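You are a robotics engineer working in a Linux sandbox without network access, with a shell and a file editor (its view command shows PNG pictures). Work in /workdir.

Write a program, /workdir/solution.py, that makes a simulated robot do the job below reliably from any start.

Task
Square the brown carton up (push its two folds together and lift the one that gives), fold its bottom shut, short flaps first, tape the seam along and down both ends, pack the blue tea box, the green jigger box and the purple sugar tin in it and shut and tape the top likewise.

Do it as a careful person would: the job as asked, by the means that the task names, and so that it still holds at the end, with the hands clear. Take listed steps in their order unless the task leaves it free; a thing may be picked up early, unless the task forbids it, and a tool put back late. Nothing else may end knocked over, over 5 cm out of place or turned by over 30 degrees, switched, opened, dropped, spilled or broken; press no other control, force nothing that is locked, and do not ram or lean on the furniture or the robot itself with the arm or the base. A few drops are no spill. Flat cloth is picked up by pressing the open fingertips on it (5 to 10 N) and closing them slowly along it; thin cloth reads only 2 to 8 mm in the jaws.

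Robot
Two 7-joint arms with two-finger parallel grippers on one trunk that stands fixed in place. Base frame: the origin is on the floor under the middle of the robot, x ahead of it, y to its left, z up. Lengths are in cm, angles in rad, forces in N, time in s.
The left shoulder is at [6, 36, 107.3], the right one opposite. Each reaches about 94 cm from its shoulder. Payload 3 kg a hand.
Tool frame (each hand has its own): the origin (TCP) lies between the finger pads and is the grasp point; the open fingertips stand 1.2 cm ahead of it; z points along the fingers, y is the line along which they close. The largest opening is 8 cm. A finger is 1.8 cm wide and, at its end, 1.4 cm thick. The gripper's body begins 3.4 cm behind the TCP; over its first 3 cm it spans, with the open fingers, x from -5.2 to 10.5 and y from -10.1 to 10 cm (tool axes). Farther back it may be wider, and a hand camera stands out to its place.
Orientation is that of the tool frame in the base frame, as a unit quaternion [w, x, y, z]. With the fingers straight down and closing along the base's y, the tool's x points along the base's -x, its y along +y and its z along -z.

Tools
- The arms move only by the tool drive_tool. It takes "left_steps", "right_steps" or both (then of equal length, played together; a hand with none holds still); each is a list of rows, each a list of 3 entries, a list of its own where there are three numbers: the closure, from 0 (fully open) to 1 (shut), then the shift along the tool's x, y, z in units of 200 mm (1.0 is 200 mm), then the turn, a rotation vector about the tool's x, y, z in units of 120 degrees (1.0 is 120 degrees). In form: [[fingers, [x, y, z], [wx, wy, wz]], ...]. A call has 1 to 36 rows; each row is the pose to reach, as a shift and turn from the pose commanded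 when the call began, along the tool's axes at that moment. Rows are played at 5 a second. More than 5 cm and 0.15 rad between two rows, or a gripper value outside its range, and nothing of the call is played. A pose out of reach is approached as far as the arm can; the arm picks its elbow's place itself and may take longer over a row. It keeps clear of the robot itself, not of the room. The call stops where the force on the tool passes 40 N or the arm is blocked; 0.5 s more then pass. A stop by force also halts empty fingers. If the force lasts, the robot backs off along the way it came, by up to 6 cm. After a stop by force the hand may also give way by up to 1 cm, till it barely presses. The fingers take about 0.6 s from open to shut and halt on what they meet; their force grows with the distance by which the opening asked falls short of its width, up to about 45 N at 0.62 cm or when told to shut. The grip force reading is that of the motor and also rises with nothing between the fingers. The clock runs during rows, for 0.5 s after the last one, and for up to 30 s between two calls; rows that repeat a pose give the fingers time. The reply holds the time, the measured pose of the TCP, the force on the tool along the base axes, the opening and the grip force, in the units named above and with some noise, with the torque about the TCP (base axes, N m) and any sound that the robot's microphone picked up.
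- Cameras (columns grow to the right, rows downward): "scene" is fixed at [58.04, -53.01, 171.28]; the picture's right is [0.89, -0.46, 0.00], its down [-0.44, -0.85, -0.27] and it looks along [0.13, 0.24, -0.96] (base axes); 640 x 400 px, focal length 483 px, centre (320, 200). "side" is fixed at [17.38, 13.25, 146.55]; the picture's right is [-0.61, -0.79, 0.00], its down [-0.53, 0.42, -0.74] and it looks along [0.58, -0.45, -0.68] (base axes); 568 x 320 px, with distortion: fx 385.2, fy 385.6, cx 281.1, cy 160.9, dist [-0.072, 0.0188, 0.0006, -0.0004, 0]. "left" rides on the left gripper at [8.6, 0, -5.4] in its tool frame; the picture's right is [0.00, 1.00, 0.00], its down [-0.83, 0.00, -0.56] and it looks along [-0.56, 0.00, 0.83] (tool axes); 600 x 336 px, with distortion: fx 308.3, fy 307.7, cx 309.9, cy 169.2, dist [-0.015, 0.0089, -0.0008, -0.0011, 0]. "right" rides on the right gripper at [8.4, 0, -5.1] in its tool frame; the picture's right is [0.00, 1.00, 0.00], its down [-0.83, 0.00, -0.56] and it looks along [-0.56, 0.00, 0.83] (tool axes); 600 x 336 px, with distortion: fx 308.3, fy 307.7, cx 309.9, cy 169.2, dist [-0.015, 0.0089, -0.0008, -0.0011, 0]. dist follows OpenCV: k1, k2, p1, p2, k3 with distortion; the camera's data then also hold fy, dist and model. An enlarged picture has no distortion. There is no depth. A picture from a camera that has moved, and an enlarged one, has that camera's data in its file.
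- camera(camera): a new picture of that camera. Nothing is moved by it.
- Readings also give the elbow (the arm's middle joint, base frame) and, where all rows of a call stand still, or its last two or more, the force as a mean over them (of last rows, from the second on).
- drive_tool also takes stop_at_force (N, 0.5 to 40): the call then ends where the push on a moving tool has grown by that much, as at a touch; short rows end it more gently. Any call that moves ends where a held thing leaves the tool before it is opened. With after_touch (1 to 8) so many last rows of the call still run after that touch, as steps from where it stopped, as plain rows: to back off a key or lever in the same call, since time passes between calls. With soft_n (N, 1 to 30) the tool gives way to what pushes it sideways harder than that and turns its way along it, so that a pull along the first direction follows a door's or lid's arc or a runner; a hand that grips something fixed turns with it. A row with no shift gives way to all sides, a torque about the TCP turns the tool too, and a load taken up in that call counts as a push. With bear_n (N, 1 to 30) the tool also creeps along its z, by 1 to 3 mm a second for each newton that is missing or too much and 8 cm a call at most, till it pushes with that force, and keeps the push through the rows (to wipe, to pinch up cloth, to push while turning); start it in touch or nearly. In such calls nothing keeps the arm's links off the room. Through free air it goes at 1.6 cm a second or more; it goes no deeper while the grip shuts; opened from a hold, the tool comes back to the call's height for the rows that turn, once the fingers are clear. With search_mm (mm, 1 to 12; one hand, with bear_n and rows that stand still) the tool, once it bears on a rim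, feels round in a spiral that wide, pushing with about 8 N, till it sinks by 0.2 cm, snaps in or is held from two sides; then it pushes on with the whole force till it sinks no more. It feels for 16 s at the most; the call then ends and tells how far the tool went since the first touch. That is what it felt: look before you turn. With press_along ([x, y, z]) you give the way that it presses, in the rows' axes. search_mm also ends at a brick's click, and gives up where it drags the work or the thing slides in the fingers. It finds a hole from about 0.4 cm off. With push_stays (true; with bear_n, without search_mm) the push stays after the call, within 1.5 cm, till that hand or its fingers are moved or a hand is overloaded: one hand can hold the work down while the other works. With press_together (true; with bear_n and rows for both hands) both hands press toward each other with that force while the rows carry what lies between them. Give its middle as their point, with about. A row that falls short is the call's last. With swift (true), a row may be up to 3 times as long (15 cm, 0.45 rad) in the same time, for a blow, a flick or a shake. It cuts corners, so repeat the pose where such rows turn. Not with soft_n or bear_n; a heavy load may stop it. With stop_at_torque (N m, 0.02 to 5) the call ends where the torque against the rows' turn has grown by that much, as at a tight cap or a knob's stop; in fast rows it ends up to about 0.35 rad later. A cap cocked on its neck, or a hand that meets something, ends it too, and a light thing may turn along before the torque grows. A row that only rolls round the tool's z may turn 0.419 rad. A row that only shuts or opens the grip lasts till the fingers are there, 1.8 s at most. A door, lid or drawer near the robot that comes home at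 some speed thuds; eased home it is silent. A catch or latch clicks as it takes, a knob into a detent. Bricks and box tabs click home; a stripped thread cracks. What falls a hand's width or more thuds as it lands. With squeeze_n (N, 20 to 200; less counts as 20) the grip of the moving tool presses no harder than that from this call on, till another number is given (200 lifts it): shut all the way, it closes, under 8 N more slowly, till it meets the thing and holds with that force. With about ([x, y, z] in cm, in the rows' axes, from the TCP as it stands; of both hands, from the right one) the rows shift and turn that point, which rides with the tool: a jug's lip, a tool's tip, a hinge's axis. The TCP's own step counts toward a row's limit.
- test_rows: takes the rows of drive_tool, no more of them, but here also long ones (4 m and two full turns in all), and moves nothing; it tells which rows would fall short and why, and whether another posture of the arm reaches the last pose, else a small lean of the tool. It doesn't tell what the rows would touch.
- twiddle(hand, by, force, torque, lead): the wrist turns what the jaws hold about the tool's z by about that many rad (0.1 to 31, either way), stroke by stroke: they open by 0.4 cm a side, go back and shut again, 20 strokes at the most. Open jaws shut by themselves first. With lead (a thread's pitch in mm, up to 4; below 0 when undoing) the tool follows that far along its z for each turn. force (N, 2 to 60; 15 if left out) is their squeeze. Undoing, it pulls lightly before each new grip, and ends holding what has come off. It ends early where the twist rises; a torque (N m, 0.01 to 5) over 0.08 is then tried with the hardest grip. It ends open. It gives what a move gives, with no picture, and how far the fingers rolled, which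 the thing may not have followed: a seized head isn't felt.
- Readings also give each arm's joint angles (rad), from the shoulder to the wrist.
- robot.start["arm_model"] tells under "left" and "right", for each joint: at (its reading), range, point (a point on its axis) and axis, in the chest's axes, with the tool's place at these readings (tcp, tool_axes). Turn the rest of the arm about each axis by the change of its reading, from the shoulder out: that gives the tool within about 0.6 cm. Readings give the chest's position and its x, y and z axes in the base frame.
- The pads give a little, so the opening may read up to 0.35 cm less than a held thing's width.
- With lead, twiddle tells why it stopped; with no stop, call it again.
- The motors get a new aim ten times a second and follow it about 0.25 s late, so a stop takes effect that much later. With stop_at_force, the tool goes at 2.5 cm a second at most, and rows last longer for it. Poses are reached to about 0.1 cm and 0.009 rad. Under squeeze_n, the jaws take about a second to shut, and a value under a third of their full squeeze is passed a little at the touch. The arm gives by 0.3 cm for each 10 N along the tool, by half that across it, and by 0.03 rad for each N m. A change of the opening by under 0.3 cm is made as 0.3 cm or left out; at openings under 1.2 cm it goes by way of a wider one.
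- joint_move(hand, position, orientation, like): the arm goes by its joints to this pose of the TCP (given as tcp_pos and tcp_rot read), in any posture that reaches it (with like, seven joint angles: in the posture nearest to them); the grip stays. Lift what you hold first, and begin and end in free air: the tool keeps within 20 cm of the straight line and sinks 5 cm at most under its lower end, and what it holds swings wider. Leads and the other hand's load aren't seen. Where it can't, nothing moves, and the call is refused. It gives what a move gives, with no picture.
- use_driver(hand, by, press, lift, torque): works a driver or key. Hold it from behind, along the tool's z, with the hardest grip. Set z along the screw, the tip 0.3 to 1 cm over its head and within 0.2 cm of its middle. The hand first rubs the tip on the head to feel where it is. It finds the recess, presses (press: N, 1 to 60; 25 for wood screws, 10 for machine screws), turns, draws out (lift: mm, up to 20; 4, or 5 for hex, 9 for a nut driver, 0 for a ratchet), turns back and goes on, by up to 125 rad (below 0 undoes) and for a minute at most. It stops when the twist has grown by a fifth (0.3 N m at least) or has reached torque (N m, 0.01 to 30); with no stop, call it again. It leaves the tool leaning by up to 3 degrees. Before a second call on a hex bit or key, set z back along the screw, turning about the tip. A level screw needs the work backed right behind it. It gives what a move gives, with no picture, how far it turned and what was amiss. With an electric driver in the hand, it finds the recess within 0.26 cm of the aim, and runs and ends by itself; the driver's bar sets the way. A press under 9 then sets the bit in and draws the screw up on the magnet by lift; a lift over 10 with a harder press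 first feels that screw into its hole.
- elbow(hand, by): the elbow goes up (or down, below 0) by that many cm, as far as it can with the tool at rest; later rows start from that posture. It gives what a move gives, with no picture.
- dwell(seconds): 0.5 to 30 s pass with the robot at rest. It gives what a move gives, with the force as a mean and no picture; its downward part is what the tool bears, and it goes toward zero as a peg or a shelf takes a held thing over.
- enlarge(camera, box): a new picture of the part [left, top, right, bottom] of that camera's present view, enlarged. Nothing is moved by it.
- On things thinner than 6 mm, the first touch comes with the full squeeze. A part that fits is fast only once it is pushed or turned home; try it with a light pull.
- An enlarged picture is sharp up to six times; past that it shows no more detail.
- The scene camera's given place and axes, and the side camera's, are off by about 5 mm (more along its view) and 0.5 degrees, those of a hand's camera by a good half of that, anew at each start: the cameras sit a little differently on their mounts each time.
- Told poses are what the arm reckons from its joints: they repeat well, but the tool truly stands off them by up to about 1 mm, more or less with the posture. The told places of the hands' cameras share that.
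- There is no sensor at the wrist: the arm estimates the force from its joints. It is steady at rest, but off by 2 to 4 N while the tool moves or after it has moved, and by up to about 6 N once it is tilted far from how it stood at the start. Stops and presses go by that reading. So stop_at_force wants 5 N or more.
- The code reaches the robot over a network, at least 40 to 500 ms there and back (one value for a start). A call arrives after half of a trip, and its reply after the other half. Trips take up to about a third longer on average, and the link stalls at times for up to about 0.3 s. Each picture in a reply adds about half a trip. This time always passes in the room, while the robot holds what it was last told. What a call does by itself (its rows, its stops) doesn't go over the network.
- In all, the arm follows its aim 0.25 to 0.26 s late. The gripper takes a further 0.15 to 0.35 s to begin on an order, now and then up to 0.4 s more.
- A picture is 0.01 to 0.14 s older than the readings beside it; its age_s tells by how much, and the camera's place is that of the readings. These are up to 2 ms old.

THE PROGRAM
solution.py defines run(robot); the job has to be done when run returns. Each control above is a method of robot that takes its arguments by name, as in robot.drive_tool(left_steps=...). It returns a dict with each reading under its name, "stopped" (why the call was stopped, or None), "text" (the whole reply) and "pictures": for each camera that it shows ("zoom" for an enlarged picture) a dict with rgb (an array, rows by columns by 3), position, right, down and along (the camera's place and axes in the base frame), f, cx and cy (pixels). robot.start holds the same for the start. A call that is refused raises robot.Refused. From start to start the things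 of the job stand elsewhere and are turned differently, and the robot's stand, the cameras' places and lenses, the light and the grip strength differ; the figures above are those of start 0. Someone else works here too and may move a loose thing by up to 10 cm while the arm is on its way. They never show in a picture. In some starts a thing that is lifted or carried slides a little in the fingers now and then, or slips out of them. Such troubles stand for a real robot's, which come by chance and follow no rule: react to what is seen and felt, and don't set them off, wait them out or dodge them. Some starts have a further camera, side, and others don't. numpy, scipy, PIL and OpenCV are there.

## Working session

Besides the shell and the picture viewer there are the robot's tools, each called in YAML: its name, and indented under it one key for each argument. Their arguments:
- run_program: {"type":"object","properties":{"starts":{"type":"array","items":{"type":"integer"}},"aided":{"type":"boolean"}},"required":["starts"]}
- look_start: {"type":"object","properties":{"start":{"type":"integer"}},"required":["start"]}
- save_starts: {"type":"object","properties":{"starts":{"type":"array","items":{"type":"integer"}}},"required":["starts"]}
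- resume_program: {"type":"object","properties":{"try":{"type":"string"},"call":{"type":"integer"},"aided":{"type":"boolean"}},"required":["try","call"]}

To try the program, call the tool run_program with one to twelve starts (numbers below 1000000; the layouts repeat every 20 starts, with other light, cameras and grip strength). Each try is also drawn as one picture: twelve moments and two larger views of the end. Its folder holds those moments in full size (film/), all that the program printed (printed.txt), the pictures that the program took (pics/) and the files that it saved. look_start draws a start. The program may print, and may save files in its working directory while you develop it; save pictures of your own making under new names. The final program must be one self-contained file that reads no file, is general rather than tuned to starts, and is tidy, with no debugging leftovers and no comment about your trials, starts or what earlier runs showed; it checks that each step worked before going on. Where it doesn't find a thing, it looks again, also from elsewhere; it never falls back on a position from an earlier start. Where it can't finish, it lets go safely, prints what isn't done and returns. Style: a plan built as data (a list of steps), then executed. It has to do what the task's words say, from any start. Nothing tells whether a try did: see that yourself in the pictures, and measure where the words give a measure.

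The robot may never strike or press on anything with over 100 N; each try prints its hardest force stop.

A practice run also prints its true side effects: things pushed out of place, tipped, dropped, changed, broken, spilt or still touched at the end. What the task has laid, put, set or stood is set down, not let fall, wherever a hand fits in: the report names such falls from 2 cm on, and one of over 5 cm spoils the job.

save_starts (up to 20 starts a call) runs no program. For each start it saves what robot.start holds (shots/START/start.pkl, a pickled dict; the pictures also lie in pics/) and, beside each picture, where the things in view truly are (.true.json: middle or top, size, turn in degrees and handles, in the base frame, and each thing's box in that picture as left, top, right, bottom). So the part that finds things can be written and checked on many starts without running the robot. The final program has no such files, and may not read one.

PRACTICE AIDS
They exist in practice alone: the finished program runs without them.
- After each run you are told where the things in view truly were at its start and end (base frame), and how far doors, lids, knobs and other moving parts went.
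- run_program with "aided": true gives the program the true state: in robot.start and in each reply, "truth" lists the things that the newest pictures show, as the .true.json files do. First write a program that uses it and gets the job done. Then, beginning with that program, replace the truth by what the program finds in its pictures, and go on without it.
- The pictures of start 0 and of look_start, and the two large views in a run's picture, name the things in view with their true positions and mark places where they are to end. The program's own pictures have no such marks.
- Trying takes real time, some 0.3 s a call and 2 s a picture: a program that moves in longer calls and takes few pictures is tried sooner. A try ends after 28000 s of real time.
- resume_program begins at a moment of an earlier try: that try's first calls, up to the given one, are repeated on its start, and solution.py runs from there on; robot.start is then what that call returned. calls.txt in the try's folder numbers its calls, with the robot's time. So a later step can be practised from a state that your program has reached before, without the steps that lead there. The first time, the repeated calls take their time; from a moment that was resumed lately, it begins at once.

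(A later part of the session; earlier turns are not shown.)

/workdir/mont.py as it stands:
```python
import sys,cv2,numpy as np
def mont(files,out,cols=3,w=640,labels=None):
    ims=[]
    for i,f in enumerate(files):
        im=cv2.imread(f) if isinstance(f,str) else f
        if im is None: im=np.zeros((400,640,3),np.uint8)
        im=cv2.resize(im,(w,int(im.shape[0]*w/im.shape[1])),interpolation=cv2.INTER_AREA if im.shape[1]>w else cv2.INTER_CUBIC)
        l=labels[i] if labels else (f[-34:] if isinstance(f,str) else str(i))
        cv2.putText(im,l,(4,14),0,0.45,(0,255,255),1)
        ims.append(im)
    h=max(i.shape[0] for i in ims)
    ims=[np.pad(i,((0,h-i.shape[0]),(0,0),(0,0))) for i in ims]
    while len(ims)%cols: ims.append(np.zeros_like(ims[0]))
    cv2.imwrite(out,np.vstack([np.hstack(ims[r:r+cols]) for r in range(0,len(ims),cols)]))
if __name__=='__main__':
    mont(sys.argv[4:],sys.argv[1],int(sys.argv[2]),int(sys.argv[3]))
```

run_program:
  starts: [300,301,302,303,304,305,306,307,308,309,310,311]

```text
start 300: the program ran to its end; ended at 1059 s after 658 calls; force stops 0; side effects: none; picture: runs/101_start300/film.png
truly, at the start (base frame, cm): brown carton middle [75.2, -37.3, 74.2], turned -153.0 degrees; blue tea box middle [61.9, -17.6, 76.1], turned 49.0 degrees; brown carton inside top [73.2, -33.3, 80.8], turned -153.0 degrees; green jigger box middle [68.7, 5.0, 76.1], turned -145.0 degrees; purple sugar tin middle [86.6, -13.1, 76.0], turned 132.0 degrees; brown carton right bottom flap middle [57.3, -37.4, 74.4], turned to -0.0 degrees (shut 90.0, open 0.0); brown carton right wall middle [60.9, -44.5, 74.4], turned to 2.0 degrees (shut 90.0, open 0.0); brown carton back bottom flap middle [59.8, -35.7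, 75.0], turned to 0.0 degrees (shut 90.0, open 0.0); brown carton back wall middle [63.6, -43.2, 75.0], turned to 178.0 degrees (shut 90.0, open 0.0); brown carton right top flap middle [64.5, -51.7, 74.4], turned to -0.0 degrees (shut 90.0, open 0.0); brown carton back top flap middle [67.4, -50.7, 75.0], turned to 0.0 degrees (shut 90.0, open 0.0); brown carton front bottom flap middle [71.4, -29.8, 74.2], turned to 0.0 degrees (shut 90.0, open 0.0); brown carton left bottom flap middle [74.3, -28.8, 74.8], turned to 0.0 degrees (shut 90.0, open 0.0)
truly, at the end (base frame, cm): brown carton middle [64.0, -15.5, 79.2], turned 160.0 degrees
truly, parts that move: brown carton right bottom flap turns from 90 (shut) to 0 (open) degrees: -0 at the start, -0 to 152.1 on the way, 89.7 at the end; brown carton right wall turns from 90 (shut) to 0 (open) degrees: 2 at the start, 2 to 135 on the way, 87.1 at the end; brown carton back bottom flap turns from 90 (shut) to 0 (open) degrees: 0 at the start, 0 to 90.4 on the way, 90 at the end; brown carton back wall turns from 90 (shut) to 0 (open) degrees: 178 at the start, 45 to 178 on the way, 92.9 at the end; brown carton right top flap turns from 90 (shut) to 0 (open) degrees: -0 at the start, -105.3 to 140.6 on the way, 90 at the end; brown carton back top flap turns from 90 (shut) to 0 (open) degrees: 0 at the start, -126.3 to 90.4 on the way, 90.4 at the end; brown carton front bottom flap turns from 90 (shut) to 0 (open) degrees: 0 at the start, -0.1 to 90.4 on the way, 90 at the end; brown carton left bottom flap turns from 90 (shut) to 0 (open) degrees: 0 at the start, 0 to 149.5 on the way, 89.7 at the end
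The carton is packed and taped shut.

start 301: the program ran to its end; ended at 1059 s after 713 calls; force stops 0; side effects: none; picture: runs/101_start301/film.png
truly, at the start (base frame, cm): brown carton middle [72.6, -27.7, 74.2], turned -95.0 degrees; blue tea box middle [85.3, 4.4, 76.1], turned 180.0 degrees; brown carton inside top [68.1, -27.3, 80.8], turned -95.0 degrees; green jigger box middle [80.6, -7.7, 76.1], turned 87.0 degrees; purple sugar tin middle [57.9, -9.8, 76.0], turned 96.0 degrees; brown carton back bottom flap middle [63.0, -39.8, 75.0], turned to 0.0 degrees (shut 90.0, open 0.0); brown carton right bottom flap middle [63.1, -42.9, 74.4], turned to -0.0 degrees (shut 90.0, open 0.0); brown carton front bottom flap middle [64.2, -26.9, 74.2], turned to 0.0 degrees (shut 90.0, open 0.0); brown carton left bottom flap middle [64.9, -23.9, 74.8], turned to 0.0 degrees (shut 90.0, open 0.0); brown carton back wall middle [71.4, -40.6, 75.0], turned to 178.0 degrees (shut 90.0, open 0.0); brown carton right wall middle [71.1, -43.6, 74.4], turned to 2.0 degrees (shut 90.0, open 0.0); brown carton left wall middle [72.9, -24.7, 74.8], turned to 2.0 degrees (shut 90.0, open 0.0)
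truly, at the end (base frame, cm): brown carton middle [64.1, -15.1, 79.2], turned 161.0 degrees; brown carton right top flap middle [60.0, -6.5, 83.9], turned to 90.0 degrees (shut 90.0, open 0.0)
truly, parts that move: brown carton back bottom flap turns from 90 (shut) to 0 (open) degrees: 0 at the start, 0 to 90.4 on the way, 90 at the end; brown carton right bottom flap turns from 90 (shut) to 0 (open) degrees: -0 at the start, -0 to 149.3 on the way, 89.7 at the end; brown carton front bottom flap turns from 90 (shut) to 0 (open) degrees: 0 at the start, -0.4 to 90.4 on the way, 90 at the end; brown carton left bottom flap turns from 90 (shut) to 0 (open) degrees: 0 at the start, 0 to 149.1 on the way, 89.7 at the end; brown carton back wall turns from 90 (shut) to 0 (open) degrees: 178 at the start, 45 to 178 on the way, 92.9 at the end; brown carton right wall turns from 90 (shut) to 0 (open) degrees: 2 at the start, 2 to 135 on the way, 87.1 at the end; brown carton left wall turns from 90 (shut) to 0 (open) degrees: 2 at the start, 2 to 135 on the way, 87.1 at the end; brown carton left top flap turns from 90 (shut) to 0 (open) degrees: 0 at the start, -105 to 155.7 on the way, 94.2 at the end
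set the things aside: a move was stopped: stopped in row 1 (left hand): the held thing left the tool; the commanded pose is now the measured one
letting go: the blue tea box is not in the fingers
pack the blue tea box: a move was stopped: stopped in row 6 (left hand): the held thing left the tool; the commanded pose is now the measured one
letting go: the blue tea box is not in the fingers
The carton is packed and taped shut.

start 302: the program ran to its end; ended at 1052 s after 641 calls; force stops 0; side effects: none; picture: runs/101_start302/film.png
truly, at the start (base frame, cm): brown carton middle [67.5, -24.5, 74.2], turned -83.0 degrees; blue tea box middle [86.3, 6.5, 76.1], turned -134.0 degrees; brown carton inside top [63.0, -25.0, 80.8], turned -83.0 degrees; green jigger box middle [74.1, 1.0, 76.1], turned -15.0 degrees; purple sugar tin middle [88.2, -6.2, 76.0], turned -175.0 degrees; brown carton back bottom flap middle [60.6, -38.3, 75.0], turned to 0.0 degrees (shut 90.0, open 0.0); brown carton front bottom flap middle [59.1, -25.4, 74.2], turned to 0.0 degrees (shut 90.0, open 0.0); brown carton back wall middle [68.9, -37.4, 75.0], turned to 178.0 degrees (shut 90.0, open 0.0); brown carton left bottom flap middle [59.2, -22.4, 74.8], turned to 0.0 degrees (shut 90.0, open 0.0); brown carton left wall middle [67.1, -21.5, 74.8], turned to 2.0 degrees (shut 90.0, open 0.0); brown carton back top flap middle [77.3, -36.4, 75.0], turned to 0.0 degrees (shut 90.0, open 0.0); brown carton front top flap middle [75.8, -23.5, 74.2], turned to 0.0 degrees (shut 90.0, open 0.0); brown carton left top flap middle [75.1, -20.6, 74.8], turned to 0.0 degrees (shut 90.0, open 0.0)
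truly, at the end (base frame, cm): brown carton middle [63.1, -15.1, 79.2], turned 156.0 degrees; brown carton right top flap middle [59.7, -6.2, 83.9], turned to 90.0 degrees (shut 90.0, open 0.0)
truly, parts that move: brown carton back bottom flap turns from 90 (shut) to 0 (open) degrees: 0 at the start, 0 to 90.4 on the way, 90 at the end; brown carton front bottom flap turns from 90 (shut) to 0 (open) degrees: 0 at the start, -0.1 to 90.4 on the way, 90 at the end; brown carton back wall turns from 90 (shut) to 0 (open) degrees: 178 at the start, 45 to 178 on the way, 92.9 at the end; brown carton left bottom flap turns from 90 (shut) to 0 (open) degrees: 0 at the start, 0 to 148.7 on the way, 89.7 at the end; brown carton left wall turns from 90 (shut) to 0 (open) degrees: 2 at the start, 2 to 135 on the way, 87.1 at the end; brown carton back top flap turns from 90 (shut) to 0 (open) degrees: 0 at the start, -126.7 to 90.4 on the way, 90.3 at the end; brown carton front top flap turns from 90 (shut) to 0 (open) degrees: 0 at the start, -130.4 to 90.5 on the way, 90.3 at the end; brown carton left top flap turns from 90 (shut) to 0 (open) degrees: 0 at the start, -105.5 to 157.3 on the way, 95.3 at the end
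The carton is packed and taped shut.

start 303: the program ran to its end; ended at 1017 s after 653 calls; force stops 0; side effects: none; picture: runs/101_start303/film.png
truly, at the start (base frame, cm): brown carton middle [78.3, -17.6, 74.2], turned -119.0 degrees; blue tea box middle [59.2, -7.5, 76.1], turned -88.0 degrees; brown carton inside top [74.4, -15.4, 80.8], turned -119.0 degrees; green jigger box middle [66.6, 7.3, 76.1], turned 47.0 degrees; purple sugar tin middle [77.0, 0.7, 76.0], turned -156.0 degrees; brown carton back bottom flap middle [64.7, -24.9, 75.0], turned to 0.0 degrees (shut 90.0, open 0.0); brown carton right bottom flap middle [63.6, -27.7, 74.4], turned to -0.0 degrees (shut 90.0, open 0.0); brown carton back wall middle [72.0, -28.9, 75.0], turned to 178.0 degrees (shut 90.0, open 0.0); brown carton front bottom flap middle [71.0, -13.5, 74.2], turned to 0.0 degrees (shut 90.0, open 0.0); brown carton left bottom flap middle [72.8, -11.1, 74.8], turned to 0.0 degrees (shut 90.0, open 0.0); brown carton back top flap middle [79.3, -33.0, 75.0], turned to 0.0 degrees (shut 90.0, open 0.0); brown carton left wall middle [79.8, -15.0, 74.8], turned to 2.0 degrees (shut 90.0, open 0.0); brown carton front top flap middle [85.6, -21.7, 74.2], turned to 0.0 degrees (shut 90.0, open 0.0); brown carton left top flap middle [86.8, -18.8, 74.8], turned to 0.0 degrees (shut 90.0, open 0.0)
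truly, at the end (base frame, cm): brown carton middle [65.0, -15.6, 79.2], turned 159.0 degrees
truly, parts that move: brown carton back bottom flap turns from 90 (shut) to 0 (open) degrees: 0 at the start, 0 to 90.4 on the way, 90 at the end; brown carton right bottom flap turns from 90 (shut) to 0 (open) degrees: -0 at the start, -0 to 148.8 on the way, 89.7 at the end; brown carton back wall turns from 90 (shut) to 0 (open) degrees: 178 at the start, 45 to 178 on the way, 93 at the end; brown carton front bottom flap turns from 90 (shut) to 0 (open) degrees: 0 at the start, -0.2 to 90.4 on the way, 90 at the end; brown carton left bottom flap turns from 90 (shut) to 0 (open) degrees: 0 at the start, 0 to 150 on the way, 89.7 at the end; brown carton back top flap turns from 90 (shut) to 0 (open) degrees: 0 at the start, -126.4 to 90.4 on the way, 90.4 at the end; brown carton left wall turns from 90 (shut) to 0 (open) degrees: 2 at the start, 2 to 135 on the way, 87 at the end; brown carton front top flap turns from 90 (shut) to 0 (open) degrees: 0 at the start, -130 to 90.5 on the way, 90.3 at the end
pack the purple sugar tin: a move was stopped: stopped in row 3 (left hand): the held thing left the tool; the commanded pose is now the measured one
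letting go: the purple sugar tin is not in the fingers
The carton is packed and taped shut.

start 304: the program ran to its end; ended at 1013 s after 683 calls; force stops 0; side effects: none; picture: runs/101_start304/film.png
truly, at the start (base frame, cm): brown carton middle [78.0, -22.6, 74.2], turned -117.0 degrees; blue tea box middle [64.0, 3.1, 76.1], turned -93.0 degrees; brown carton inside top [74.0, -20.6, 80.8], turned -117.0 degrees; green jigger box middle [76.9, 7.6, 76.1], turned -71.0 degrees; purple sugar tin middle [87.8, 2.7, 76.0], turned -83.0 degrees; brown carton right bottom flap middle [63.7, -33.3, 74.4], turned to -0.0 degrees (shut 90.0, open 0.0); brown carton back bottom flap middle [64.7, -30.5, 75.0], turned to 0.0 degrees (shut 90.0, open 0.0); brown carton right wall middle [70.9, -36.9, 74.4], turned to 2.0 degrees (shut 90.0, open 0.0); brown carton back wall middle [72.2, -34.2, 75.0], turned to 178.0 degrees (shut 90.0, open 0.0); brown carton front bottom flap middle [70.5, -18.8, 74.2], turned to 0.0 degrees (shut 90.0, open 0.0); brown carton left bottom flap middle [72.2, -16.3, 74.8], turned to 0.0 degrees (shut 90.0, open 0.0); brown carton back top flap middle [79.7, -38.0, 75.0], turned to 0.0 degrees (shut 90.0, open 0.0); brown carton left wall middle [79.4, -19.9, 74.8], turned to 2.0 degrees (shut 90.0, open 0.0)
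truly, at the end (base frame, cm): brown carton middle [65.5, -15.7, 79.2], turned 161.0 degrees
truly, parts that move: brown carton right bottom flap turns from 90 (shut) to 0 (open) degrees: -0 at the start, -0 to 153.1 on the way, 89.7 at the end; brown carton back bottom flap turns from 90 (shut) to 0 (open) degrees: 0 at the start, 0 to 90.5 on the way, 90 at the end; brown carton right wall turns from 90 (shut) to 0 (open) degrees: 2 at the start, 2 to 134.9 on the way, 87 at the end; brown carton back wall turns from 90 (shut) to 0 (open) degrees: 178 at the start, 45.1 to 178 on the way, 93 at the end; brown carton front bottom flap turns from 90 (shut) to 0 (open) degrees: 0 at the start, 0 to 90.4 on the way, 90 at the end; brown carton left bottom flap turns from 90 (shut) to 0 (open) degrees: 0 at the start, 0 to 149.5 on the way, 89.7 at the end; brown carton back top flap turns from 90 (shut) to 0 (open) degrees: 0 at the start, -125.5 to 90.4 on the way, 90.3 at the end; brown carton left wall turns from 90 (shut) to 0 (open) degrees: 2 at the start, 2 to 134.9 on the way, 87 at the end
pack the green jigger box: a move was stopped: stopped in row 7 (left hand): the held thing left the tool; the commanded pose is now the measured one
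letting go: the green jigger box is not in the fingers
pack the green jigger box: a move was stopped: stopped in row 4 (left hand): the held thing left the tool; the commanded pose is now the measured one
letting go: the green jigger box is not in the fingers
The carton is packed and taped shut.

start 305: the program ran to its end; ended at 1022 s after 661 calls; force stops 0; side effects: purple sugar tin was let fall 2 cm into its place; picture: runs/101_start305/film.png
truly, at the start (base frame, cm): brown carton middle [72.1, -28.5, 74.2], turned -100.0 degrees; blue tea box middle [65.9, -5.7, 76.1], turned 112.0 degrees; brown carton inside top [67.7, -27.7, 80.8], turned -100.0 degrees; green jigger box middle [86.4, -13.1, 76.1], turned -57.0 degrees; purple sugar tin middle [80.1, -0.3, 76.0], turned 7.0 degrees; brown carton back bottom flap middle [61.6, -39.8, 75.0], turned to 0.0 degrees (shut 90.0, open 0.0); brown carton right bottom flap middle [61.5, -42.8, 74.4], turned to -0.0 degrees (shut 90.0, open 0.0); brown carton front bottom flap middle [63.8, -27.0, 74.2], turned to 0.0 degrees (shut 90.0, open 0.0); brown carton left bottom flap middle [64.7, -24.1, 74.8], turned to 0.0 degrees (shut 90.0, open 0.0); brown carton back wall middle [69.9, -41.3, 75.0], turned to 178.0 degrees (shut 90.0, open 0.0); brown carton left wall middle [72.6, -25.5, 74.8], turned to 2.0 degrees (shut 90.0, open 0.0); brown carton back top flap middle [78.1, -42.7, 75.0], turned to 0.0 degrees (shut 90.0, open 0.0)
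truly, at the end (base frame, cm): brown carton middle [64.8, -15.7, 79.2], turned 160.0 degrees
truly, parts that move: brown carton back bottom flap turns from 90 (shut) to 0 (open) degrees: 0 at the start, 0 to 90.4 on the way, 90 at the end; brown carton right bottom flap turns from 90 (shut) to 0 (open) degrees: -0 at the start, -0 to 148.6 on the way, 89.6 at the end; brown carton front bottom flap turns from 90 (shut) to 0 (open) degrees: 0 at the start, -0.1 to 90.4 on the way, 90 at the end; brown carton left bottom flap turns from 90 (shut) to 0 (open) degrees: 0 at the start, 0 to 149.7 on the way, 89.7 at the end; brown carton back wall turns from 90 (shut) to 0 (open) degrees: 178 at the start, 45 to 178 on the way, 93 at the end; brown carton left wall turns from 90 (shut) to 0 (open) degrees: 2 at the start, 2 to 135 on the way, 87 at the end; brown carton back top flap turns from 90 (shut) to 0 (open) degrees: 0 at the start, -126.3 to 90.4 on the way, 90.4 at the end; brown carton left top flap turns from 90 (shut) to 0 (open) degrees: 0 at the start, -104.8 to 156.5 on the way, 94.8 at the end
The carton is packed and taped shut.

start 306: the program ran to its end; ended at 959 s after 626 calls; force stops 0; side effects: purple sugar tin was let fall 2 cm into its place; picture: runs/101_start306/film.png
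truly, at the start (base frame, cm): brown carton middle [75.1, -32.2, 74.2], turned -116.0 degrees; blue tea box middle [81.9, 7.1, 76.1], turned -48.0 degrees; brown carton inside top [71.1, -30.3, 80.8], turned -116.0 degrees; green jigger box middle [68.1, 13.1, 76.1], turned 0.0 degrees; purple sugar tin middle [78.8, -9.4, 76.0], turned -179.0 degrees; brown carton back bottom flap middle [61.9, -40.4, 75.0], turned to 0.0 degrees (shut 90.0, open 0.0); brown carton right bottom flap middle [61.0, -43.2, 74.4], turned to -0.0 degrees (shut 90.0, open 0.0); brown carton front bottom flap middle [67.5, -28.6, 74.2], turned to 0.0 degrees (shut 90.0, open 0.0); brown carton left bottom flap middle [69.2, -26.1, 74.8], turned to 0.0 degrees (shut 90.0, open 0.0); brown carton back wall middle [69.5, -44.0, 75.0], turned to 178.0 degrees (shut 90.0, open 0.0); brown carton right wall middle [68.2, -46.7, 74.4], turned to 2.0 degrees (shut 90.0, open 0.0); brown carton left wall middle [76.4, -29.5, 74.8], turned to 2.0 degrees (shut 90.0, open 0.0)
truly, at the end (base frame, cm): brown carton middle [64.5, -15.3, 79.2], turned 160.0 degrees
truly, parts that move: brown carton back bottom flap turns from 90 (shut) to 0 (open) degrees: 0 at the start, 0 to 90.4 on the way, 90 at the end; brown carton right bottom flap turns from 90 (shut) to 0 (open) degrees: -0 at the start, -0 to 152.1 on the way, 89.7 at the end; brown carton front bottom flap turns from 90 (shut) to 0 (open) degrees: 0 at the start, -0.4 to 90.4 on the way, 90 at the end; brown carton left bottom flap turns from 90 (shut) to 0 (open) degrees: 0 at the start, 0 to 149.6 on the way, 89.7 at the end; brown carton back wall turns from 90 (shut) to 0 (open) degrees: 178 at the start, 45 to 178 on the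 way, 92.9 at the end; brown carton right wall turns from 90 (shut) to 0 (open) degrees: 2 at the start, 2 to 135 on the way, 87.1 at the end; brown carton left wall turns from 90 (shut) to 0 (open) degrees: 2 at the start, 2 to 135 on the way, 87.1 at the end; brown carton left top flap turns from 90 (shut) to 0 (open) degrees: 0 at the start, -106.8 to 158.8 on the way, 96.2 at the end
The carton is packed and taped shut.

start 307: the program ran to its end; ended at 1054 s after 622 calls; force stops 0; side effects: none; picture: runs/101_start307/film.png
truly, at the start (base frame, cm): brown carton middle [65.2, -26.4, 74.2], turned -83.0 degrees; blue tea box middle [75.6, -5.8, 76.1], turned 95.0 degrees; brown carton inside top [60.8, -27.0, 80.8], turned -83.0 degrees; green jigger box middle [76.8, 15.2, 76.1], turned 19.0 degrees; purple sugar tin middle [66.3, 5.7, 76.0], turned 93.0 degrees; brown carton left bottom flap middle [56.9, -24.5, 74.8], turned to 0.0 degrees (shut 90.0, open 0.0); brown carton front bottom flap middle [56.9, -27.5, 74.2], turned to 0.0 degrees (shut 90.0, open 0.0); brown carton back bottom flap middle [58.6, -40.4, 75.0], turned to 0.0 degrees (shut 90.0, open 0.0); brown carton left wall middle [64.8, -23.4, 74.8], turned to 2.0 degrees (shut 90.0, open 0.0); brown carton back wall middle [66.9, -39.3, 75.0], turned to 178.0 degrees (shut 90.0, open 0.0); brown carton left top flap middle [72.8, -22.4, 74.8], turned to 0.0 degrees (shut 90.0, open 0.0); brown carton front top flap middle [73.5, -25.3, 74.2], turned to 0.0 degrees (shut 90.0, open 0.0); brown carton back top flap middle [75.2, -38.2, 75.0], turned to 0.0 degrees (shut 90.0, open 0.0); folded lilac t-shirt middle [75.5, 54.9, 77.1], turned -89.0 degrees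; folded lilac t-shirt middle [74.6, 55.2, 75.0], turned -91.0 degrees
truly, at the end (base frame, cm): brown carton middle [64.8, -15.6, 79.2], turned 159.0 degrees
truly, parts that move: brown carton left bottom flap turns from 90 (shut) to 0 (open) degrees: 0 at the start, 0 to 149 on the way, 89.7 at the end; brown carton front bottom flap turns from 90 (shut) to 0 (open) degrees: 0 at the start, 0 to 90.4 on the way, 90 at the end; brown carton back bottom flap turns from 90 (shut) to 0 (open) degrees: 0 at the start, 0 to 90.4 on the way, 90 at the end; brown carton left wall turns from 90 (shut) to 0 (open) degrees: 2 at the start, 2 to 135 on the way, 87.1 at the end; brown carton back wall turns from 90 (shut) to 0 (open) degrees: 178 at the start, 45 to 178 on the way, 92.9 at the end; brown carton left top flap turns from 90 (shut) to 0 (open) degrees: 0 at the start, -103 to 149.1 on the way, 90.2 at the end; brown carton front top flap turns from 90 (shut) to 0 (open) degrees: 0 at the start, -132.7 to 90.4 on the way, 90.3 at the end; brown carton back top flap turns from 90 (shut) to 0 (open) degrees: 0 at the start, -126.3 to 90.4 on the way, 90.3 at the end
The carton is packed and taped shut.

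start 308: the program ran to its end; ended at 1173 s after 638 calls; force stops 0; side effects: purple sugar tin was let fall 2 cm into its place; picture: runs/101_start308/film.png
truly, at the start (base frame, cm): brown carton middle [76.7, -31.5, 74.2], turned -109.0 degrees; blue tea box middle [60.1, 6.9, 76.1], turned 59.0 degrees; brown carton inside top [72.5, -30.0, 80.8], turned -109.0 degrees; green jigger box middle [87.5, 4.1, 76.1], turned -60.0 degrees; purple sugar tin middle [73.9, -13.9, 76.0], turned 5.0 degrees; brown carton back bottom flap middle [64.5, -41.0, 75.0], turned to 0.0 degrees (shut 90.0, open 0.0); brown carton right bottom flap middle [63.9, -43.9, 74.4], turned to -0.0 degrees (shut 90.0, open 0.0); brown carton front bottom flap middle [68.8, -28.7, 74.2], turned to 0.0 degrees (shut 90.0, open 0.0); brown carton left bottom flap middle [70.2, -26.0, 74.8], turned to 0.0 degrees (shut 90.0, open 0.0); brown carton back wall middle [72.5, -43.7, 75.0], turned to 178.0 degrees (shut 90.0, open 0.0); brown carton left wall middle [77.7, -28.6, 74.8], turned to 2.0 degrees (shut 90.0, open 0.0); brown carton back top flap middle [80.4, -46.5, 75.0], turned to 0.0 degrees (shut 90.0, open 0.0)
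truly, at the end (base frame, cm): brown carton middle [64.2, -15.8, 79.2], turned 160.0 degrees
truly, parts that move: brown carton back bottom flap turns from 90 (shut) to 0 (open) degrees: 0 at the start, 0 to 90.4 on the way, 90 at the end; brown carton right bottom flap turns from 90 (shut) to 0 (open) degrees: -0 at the start, -0 to 151.5 on the way, 89.6 at the end; brown carton front bottom flap turns from 90 (shut) to 0 (open) degrees: 0 at the start, -0.3 to 90.4 on the way, 90 at the end; brown carton left bottom flap turns from 90 (shut) to 0 (open) degrees: 0 at the start, 0 to 151.9 on the way, 89.8 at the end; brown carton back wall turns from 90 (shut) to 0 (open) degrees: 178 at the start, 45 to 178 on the way, 92.8 at the end; brown carton left wall turns from 90 (shut) to 0 (open) degrees: 2 at the start, 2 to 135 on the way, 87.2 at the end; brown carton back top flap turns from 90 (shut) to 0 (open) degrees: 0 at the start, -128.4 to 90.4 on the way, 90.4 at the end; brown carton left top flap turns from 90 (shut) to 0 (open) degrees: 0 at the start, -104.2 to 156.9 on the way, 95.1 at the end
The carton is packed and taped shut.

start 309: the program ran to its end; ended at 962 s after 663 calls; force stops 1, the hardest at 40 N; side effects: kit jigger broken; purple sugar tin was let fall 2 cm into its place; picture: runs/101_start309/film.png
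truly, at the start (base frame, cm): brown carton middle [70.1, -34.7, 74.2], turned -49.0 degrees; blue tea box middle [68.4, -9.9, 76.1], turned -13.0 degrees; brown carton inside top [66.7, -37.6, 80.8], turned -49.0 degrees; green jigger box middle [67.5, -0.2, 76.1], turned -151.0 degrees; purple sugar tin middle [82.3, -6.5, 76.0], turned -106.0 degrees; brown carton left bottom flap middle [62.1, -37.7, 74.8], turned to 0.0 degrees (shut 90.0, open 0.0); brown carton front bottom flap middle [63.7, -40.2, 74.2], turned to 0.0 degrees (shut 90.0, open 0.0); brown carton back bottom flap middle [72.2, -50.0, 75.0], turned to 0.0 degrees (shut 90.0, open 0.0); brown carton left wall middle [68.1, -32.5, 74.8], turned to 2.0 degrees (shut 90.0, open 0.0); brown carton back wall middle [78.6, -44.6, 75.0], turned to 178.0 degrees (shut 90.0, open 0.0); brown carton left top flap middle [74.2, -27.2, 74.8], turned to 0.0 degrees (shut 90.0, open 0.0); brown carton front top flap middle [76.4, -29.3, 74.2], turned to 0.0 degrees (shut 90.0, open 0.0); teal tape gun middle [75.0, -70.1, 76.9], turned 10.0 degrees; brown carton back top flap middle [84.9, -39.1, 75.0], turned to 0.0 degrees (shut 90.0, open 0.0)
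truly, at the end (base frame, cm): brown carton middle [65.1, -15.7, 79.2], turned 161.0 degrees
truly, parts that move: brown carton left bottom flap turns from 90 (shut) to 0 (open) degrees: 0 at the start, 0 to 149.6 on the way, 89.7 at the end; brown carton front bottom flap turns from 90 (shut) to 0 (open) degrees: 0 at the start, -0.3 to 90.4 on the way, 90 at the end; brown carton back bottom flap turns from 90 (shut) to 0 (open) degrees: 0 at the start, 0 to 90.4 on the way, 90 at the end; brown carton left wall turns from 90 (shut) to 0 (open) degrees: 2 at the start, 2 to 134.8 on the way, 87.1 at the end; brown carton back wall turns from 90 (shut) to 0 (open) degrees: 178 at the start, 45.2 to 178 on the way, 92.9 at the end; brown carton left top flap turns from 90 (shut) to 0 (open) degrees: 0 at the start, -105.5 to 159.3 on the way, 96.6 at the end; brown carton front top flap turns from 90 (shut) to 0 (open) degrees: 0 at the start, -129.5 to 90.5 on the way, 90.3 at the end; brown carton back top flap turns from 90 (shut) to 0 (open) degrees: 0 at the start, -126.1 to 90.4 on the way, 90.4 at the end
pack the green jigger box: a move was stopped: stopped in row 4 (left hand): the held thing left the tool; the commanded pose is now the measured one
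letting go: a move was stopped: stopped in row 5 (left hand): the force on the tool passed its limit at 40 N (the readings are from after the stop); the commanded pose is now the measured one
The carton is packed and taped shut.

start 310: the program ran to its end; ended at 1061 s after 695 calls; force stops 0; side effects: purple sugar tin was let fall 2 cm into its place; picture: runs/101_start310/film.png
truly, at the start (base frame, cm): brown carton middle [75.6, -28.9, 74.2], turned -120.0 degrees; blue tea box middle [60.3, -14.8, 76.1], turned -72.0 degrees; brown carton inside top [71.8, -26.7, 80.8], turned -120.0 degrees; green jigger box middle [61.2, 5.9, 76.1], turned 152.0 degrees; purple sugar tin middle [71.8, 0.6, 76.0], turned -59.0 degrees; brown carton back bottom flap middle [61.9, -36.0, 75.0], turned to 0.0 degrees (shut 90.0, open 0.0); brown carton right bottom flap middle [60.8, -38.8, 74.4], turned to -0.0 degrees (shut 90.0, open 0.0); brown carton front bottom flap middle [68.3, -24.7, 74.2], turned to 0.0 degrees (shut 90.0, open 0.0); brown carton back wall middle [69.2, -40.2, 75.0], turned to 178.0 degrees (shut 90.0, open 0.0); brown carton right wall middle [67.7, -42.8, 74.4], turned to 2.0 degrees (shut 90.0, open 0.0); brown carton left bottom flap middle [70.2, -22.3, 74.8], turned to 0.0 degrees (shut 90.0, open 0.0); brown carton left wall middle [77.1, -26.2, 74.8], turned to 2.0 degrees (shut 90.0, open 0.0)
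truly, at the end (base frame, cm): brown carton middle [65.0, -15.4, 79.2], turned 161.0 degrees
truly, parts that move: brown carton back bottom flap turns from 90 (shut) to 0 (open) degrees: 0 at the start, 0 to 90.4 on the way, 90 at the end; brown carton right bottom flap turns from 90 (shut) to 0 (open) degrees: -0 at the start, -0 to 149.1 on the way, 89.6 at the end; brown carton front bottom flap turns from 90 (shut) to 0 (open) degrees: 0 at the start, -0.2 to 90.4 on the way, 90 at the end; brown carton back wall turns from 90 (shut) to 0 (open) degrees: 178 at the start, 45 to 178 on the way, 93 at the end; brown carton right wall turns from 90 (shut) to 0 (open) degrees: 2 at the start, 2 to 135 on the way, 87 at the end; brown carton left bottom flap turns from 90 (shut) to 0 (open) degrees: 0 at the start, 0 to 148.5 on the way, 89.6 at the end; brown carton left wall turns from 90 (shut) to 0 (open) degrees: 2 at the start, 2 to 135 on the way, 87 at the end; brown carton right top flap turns from 90 (shut) to 0 (open) degrees: -0 at the start, -105.9 to 140.6 on the way, 90 at the end
tape the bottom: the tape gun has slid in the fingers
pack the blue tea box: a move was stopped: stopped in row 4 (left hand): the held thing left the tool; the commanded pose is now the measured one
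letting go: the blue tea box is not in the fingers
The carton is packed and taped shut.

start 311: the program ran to its end; ended at 1372 s after 835 calls; force stops 0; side effects: none; picture: runs/101_start311/film.png
truly, at the start (base frame, cm): brown carton middle [68.4, -25.7, 74.2], turned 47.0 degrees; blue tea box middle [66.3, -1.5, 76.1], turned 49.0 degrees; brown carton inside top [71.7, -28.7, 80.8], turned 47.0 degrees; green jigger box middle [72.6, 16.7, 76.1], turned -67.0 degrees; purple sugar tin middle [83.6, 6.4, 76.0], turned -66.0 degrees; brown carton left wall middle [66.4, -27.9, 74.8], turned to 2.0 degrees (shut 90.0, open 0.0); brown carton left bottom flap middle [72.3, -33.3, 74.8], turned to 0.0 degrees (shut 90.0, open 0.0); brown carton left top flap middle [60.5, -22.5, 74.8], turned to 0.0 degrees (shut 90.0, open 0.0); brown carton front bottom flap middle [74.6, -31.4, 74.2], turned to 0.0 degrees (shut 90.0, open 0.0); brown carton front top flap middle [62.2, -20.0, 74.2], turned to 0.0 degrees (shut 90.0, open 0.0); teal tape gun middle [75.0, -60.1, 76.9], turned 10.0 degrees; folded lilac t-shirt middle [75.5, 59.9, 77.1], turned -89.0 degrees; folded lilac t-shirt middle [74.6, 60.2, 75.0], turned -91.0 degrees; brown carton back wall middle [77.2, -16.1, 75.0], turned to 178.0 degrees (shut 90.0, open 0.0)
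truly, at the end (base frame, cm): brown carton middle [63.9, -15.8, 79.2], turned 158.0 degrees
truly, parts that move: brown carton left wall turns from 90 (shut) to 0 (open) degrees: 2 at the start, 2 to 135 on the way, 87.1 at the end; brown carton left bottom flap turns from 90 (shut) to 0 (open) degrees: 0 at the start, 0 to 148.8 on the way, 89.7 at the end; brown carton left top flap turns from 90 (shut) to 0 (open) degrees: 0 at the start, -106.2 to 158.3 on the way, 95.9 at the end; brown carton front bottom flap turns from 90 (shut) to 0 (open) degrees: 0 at the start, 0 to 90.4 on the way, 90 at the end; brown carton front top flap turns from 90 (shut) to 0 (open) degrees: 0 at the start, -133.5 to 90.5 on the way, 90.4 at the end; brown carton back wall turns from 90 (shut) to 0 (open) degrees: 178 at the start, 45 to 178 on the way, 92.9 at the end; brown carton right top flap turns from 90 (shut) to 0 (open) degrees: -0 at the start, -104.9 to 140.6 on the way, 90.5 at the end; brown carton back top flap turns from 90 (shut) to 0 (open) degrees: 0 at the start, -128.1 to 90.4 on the way, 90.4 at the end
set the things aside: a move was stopped: stopped in row 1 (left hand): the held thing left the tool; the commanded pose is now the measured one
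letting go: the blue tea box is not in the fingers
tape the bottom: a move was stopped: stopped in row 15 (right hand): the held thing left the tool; the commanded pose is now the measured one
put the tape gun back: a move was stopped: stopped in row 11 (right hand): the held thing left the tool; the commanded pose is now the measured one
put the tape gun back: a move was stopped: stopped in row 6 (right hand): the held thing left the tool; the commanded pose is now the measured one
The carton is packed and taped shut.
```

```bash
cd /workdir
ls runs/101_start309 runs/101_start309/film; ls runs/101_start309/pics | wc -l; grep -n -v "drive_tool$\|camera$\|dwell$\|elbow$" runs/101_start309/calls.txt | head; sed -n 1,5p runs/101_start309/calls.txt; cat pic.py
```

```text
runs/101_start309:
calls.txt
film
film.png
pics
printed.txt
solution.py

runs/101_start309/film:
00_0s.png
01_113s.png
02_319s.png
03_448s.png
04_576s.png
05_626s.png
06_652s.png
07_741s.png
08_805s.png
09_844s.png
10_947s.png
11_962s.png
560
1 1.3 s drive_tool
2 4.3 s drive_tool
3 4.3 s camera
4 4.5 s camera
5 4.7 s camera
"""pic.py [cols=3] [w=600] RUN:CALL:cam ... : the picture of that camera taken last before or at that call"""
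import sys, glob, os
from mont import mont
def find(spec):
    run, call, cam = spec.split(':'); d = glob.glob('/workdir/runs/%s*' % run)[0]
    calls = [int(l.split()[0]) for l in open(d + '/calls.txt') if l.split()[-1] in ('camera', 'enlarge') or ' camera' in l and 'refused' not in l]
    files = sorted(f for f in glob.glob(d + '/pics/*.png') if not os.path.basename(f).startswith('000'))
    files.sort(key=lambda f: int(os.path.basename(f).split('_')[0]))
    pairs = list(zip(calls[::-1], files[::-1]))
    return next(f for c, f in pairs if c <= int(call) and cam in f)
if __name__ == '__main__':
    opt = dict(a.split('=') for a in sys.argv[1:] if '=' in a); specs = [a for a in sys.argv[1:] if '=' not in a]
    mont([find(s) if ':' in s else s for s in specs], 'v/m.png', int(opt.get('cols', 3)), int(opt.get('w', 600)), [s[-22:] for s in specs])
```

View /workdir/runs/101_start309/film.png

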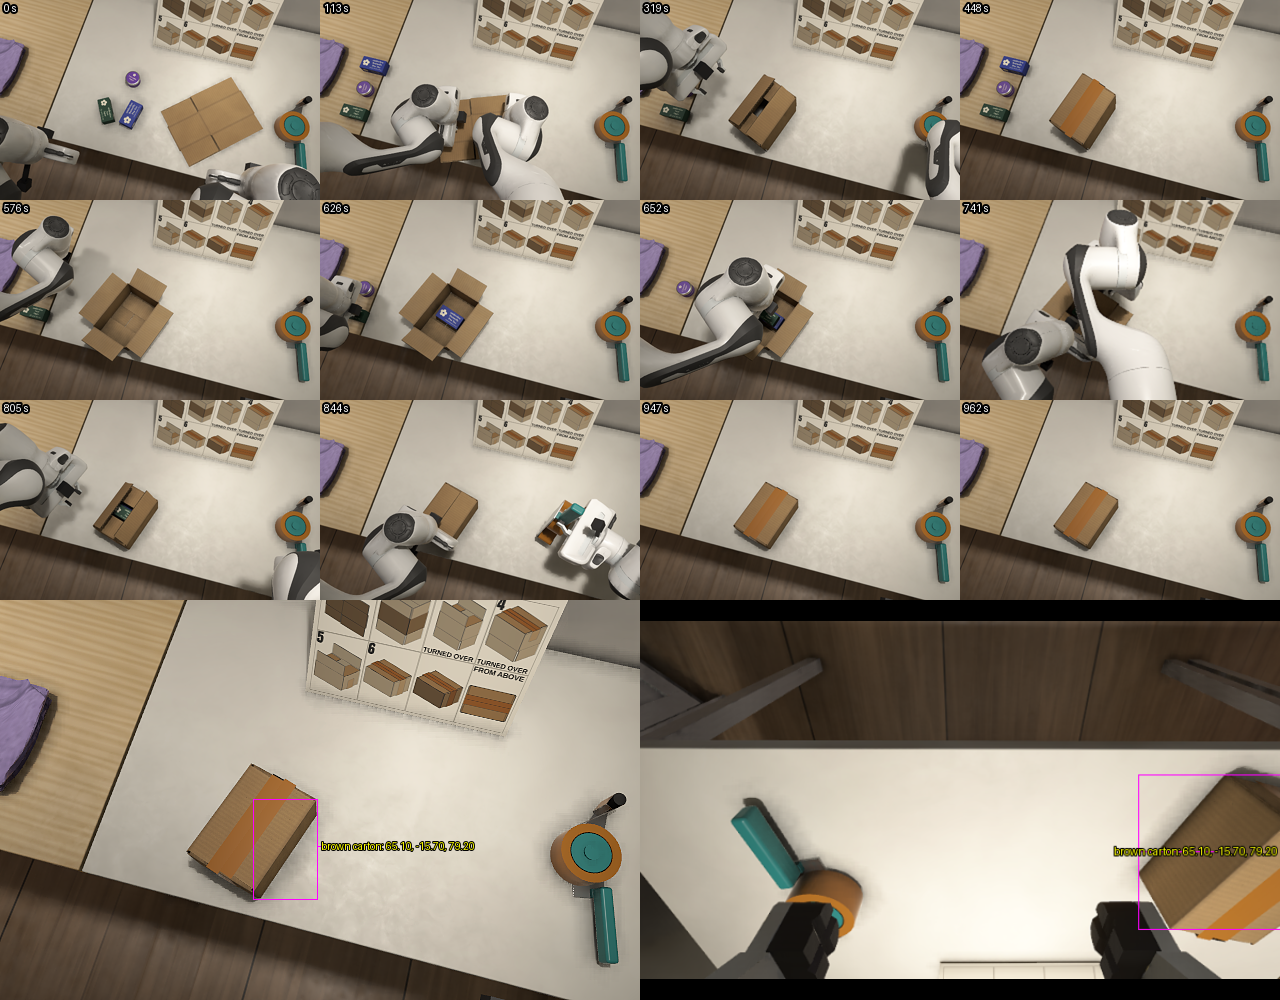

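```bash
cd /workdir && awk '$2>590 && $2<660' runs/101_start309/calls.txt | awk '{printf "%s:%s:%s ", $1,$2,substr($4,1,3)}'; echo; cat runs/101_start309/printed.txt; ls runs/101_start309/pics | sed -n 330,380p | tr '\n' ' '
```

```text
394:591.2:dri 395:595.8:dri 396:597.8:dri 397:599.4:dri 398:600.9:dri 399:601.0:cam 400:601.1:cam 401:601.2:cam 402:601.3:cam 403:601.5:cam 404:601.6:cam 405:601.7:cam 406:601.8:cam 407:602.0:cam 408:602.1:cam 409:602.2:cam 410:602.3:cam 411:603.4:dri 412:608.8:dri 413:608.9:cam 414:609.0:cam 415:609.1:cam 416:609.2:cam 417:614.4:dri 418:615.7:dri 419:615.8:cam 420:615.9:cam 421:616.1:cam 422:616.2:cam 423:617.1:dri 424:619.3:dri 425:622.0:dri 426:622.8:dri 427:624.4:dri 428:626.4:dri 429:626.5:cam 430:626.6:cam 431:626.7:cam 432:626.8:cam 433:627.0:cam 434:627.1:cam 435:627.2:cam 436:627.4:cam 437:628.9:dri 438:628.9:cam 439:629.0:cam 440:629.2:cam 441:629.3:cam 442:630.2:dri 443:632.4:dri 444:634.9:dri 445:635.9:dri 446:637.2:dri 447:640.2:dri 448:640.3:cam 449:640.4:cam 450:640.5:cam 451:640.6:cam 452:641.8:dri 453:646.5:dri 454:648.1:dri 455:649.5:dri 456:650.6:dri 457:650.7:cam 458:650.8:cam 459:650.9:cam 460:651.1:cam 461:651.2:cam 462:651.5:cam 463:651.6:cam 464:651.7:cam 465:651.8:cam 466:652.0:cam 467:652.1:cam 468:652.2:cam 469:653.3:dri 470:658.7:dri 471:658.7:cam 472:658.9:cam 473:659.0:cam 474:659.1:cam 
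pack the green jigger box: a move was stopped: stopped in row 4 (left hand): the held thing left the tool; the commanded pose is now the measured one
letting go: a move was stopped: stopped in row 5 (left hand): the force on the tool passed its limit at 40 N (the readings are from after the stop); the commanded pose is now the measured one
The carton is packed and taped shut.
430_scene.png 431_side.json 431_side.png 432_left.json 432_left.png 433_right.json 433_right.png 434_scene.json 434_scene.png 435_side.json 435_side.png 436_left.json 436_left.png 437_right.json 437_right.png 438_scene.json 438_scene.png 439_side.json 439_side.png 440_left.json 440_left.png 441_right.json 441_right.png 444_scene.json 444_scene.png 445_side.json 445_side.png 446_left.json 446_left.png 447_right.json 447_right.png 450_scene.json 450_scene.png 451_side.json 451_side.png 452_left.json 452_left.png 453_right.json 453_right.png 460_scene.json 460_scene.png 461_side.json 461_side.png 462_left.json 462_left.png 463_right.json 463_right.png 464_scene.json 464_scene.png 465_side.json 465_side.png 
```

```bash
cd /workdir && python3 pic.py 101_start309:422:left 101_start309:422:scene 101_start309:432:left 101_start309:432:scene cols=2 w=600
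```

```text
(no output)
```

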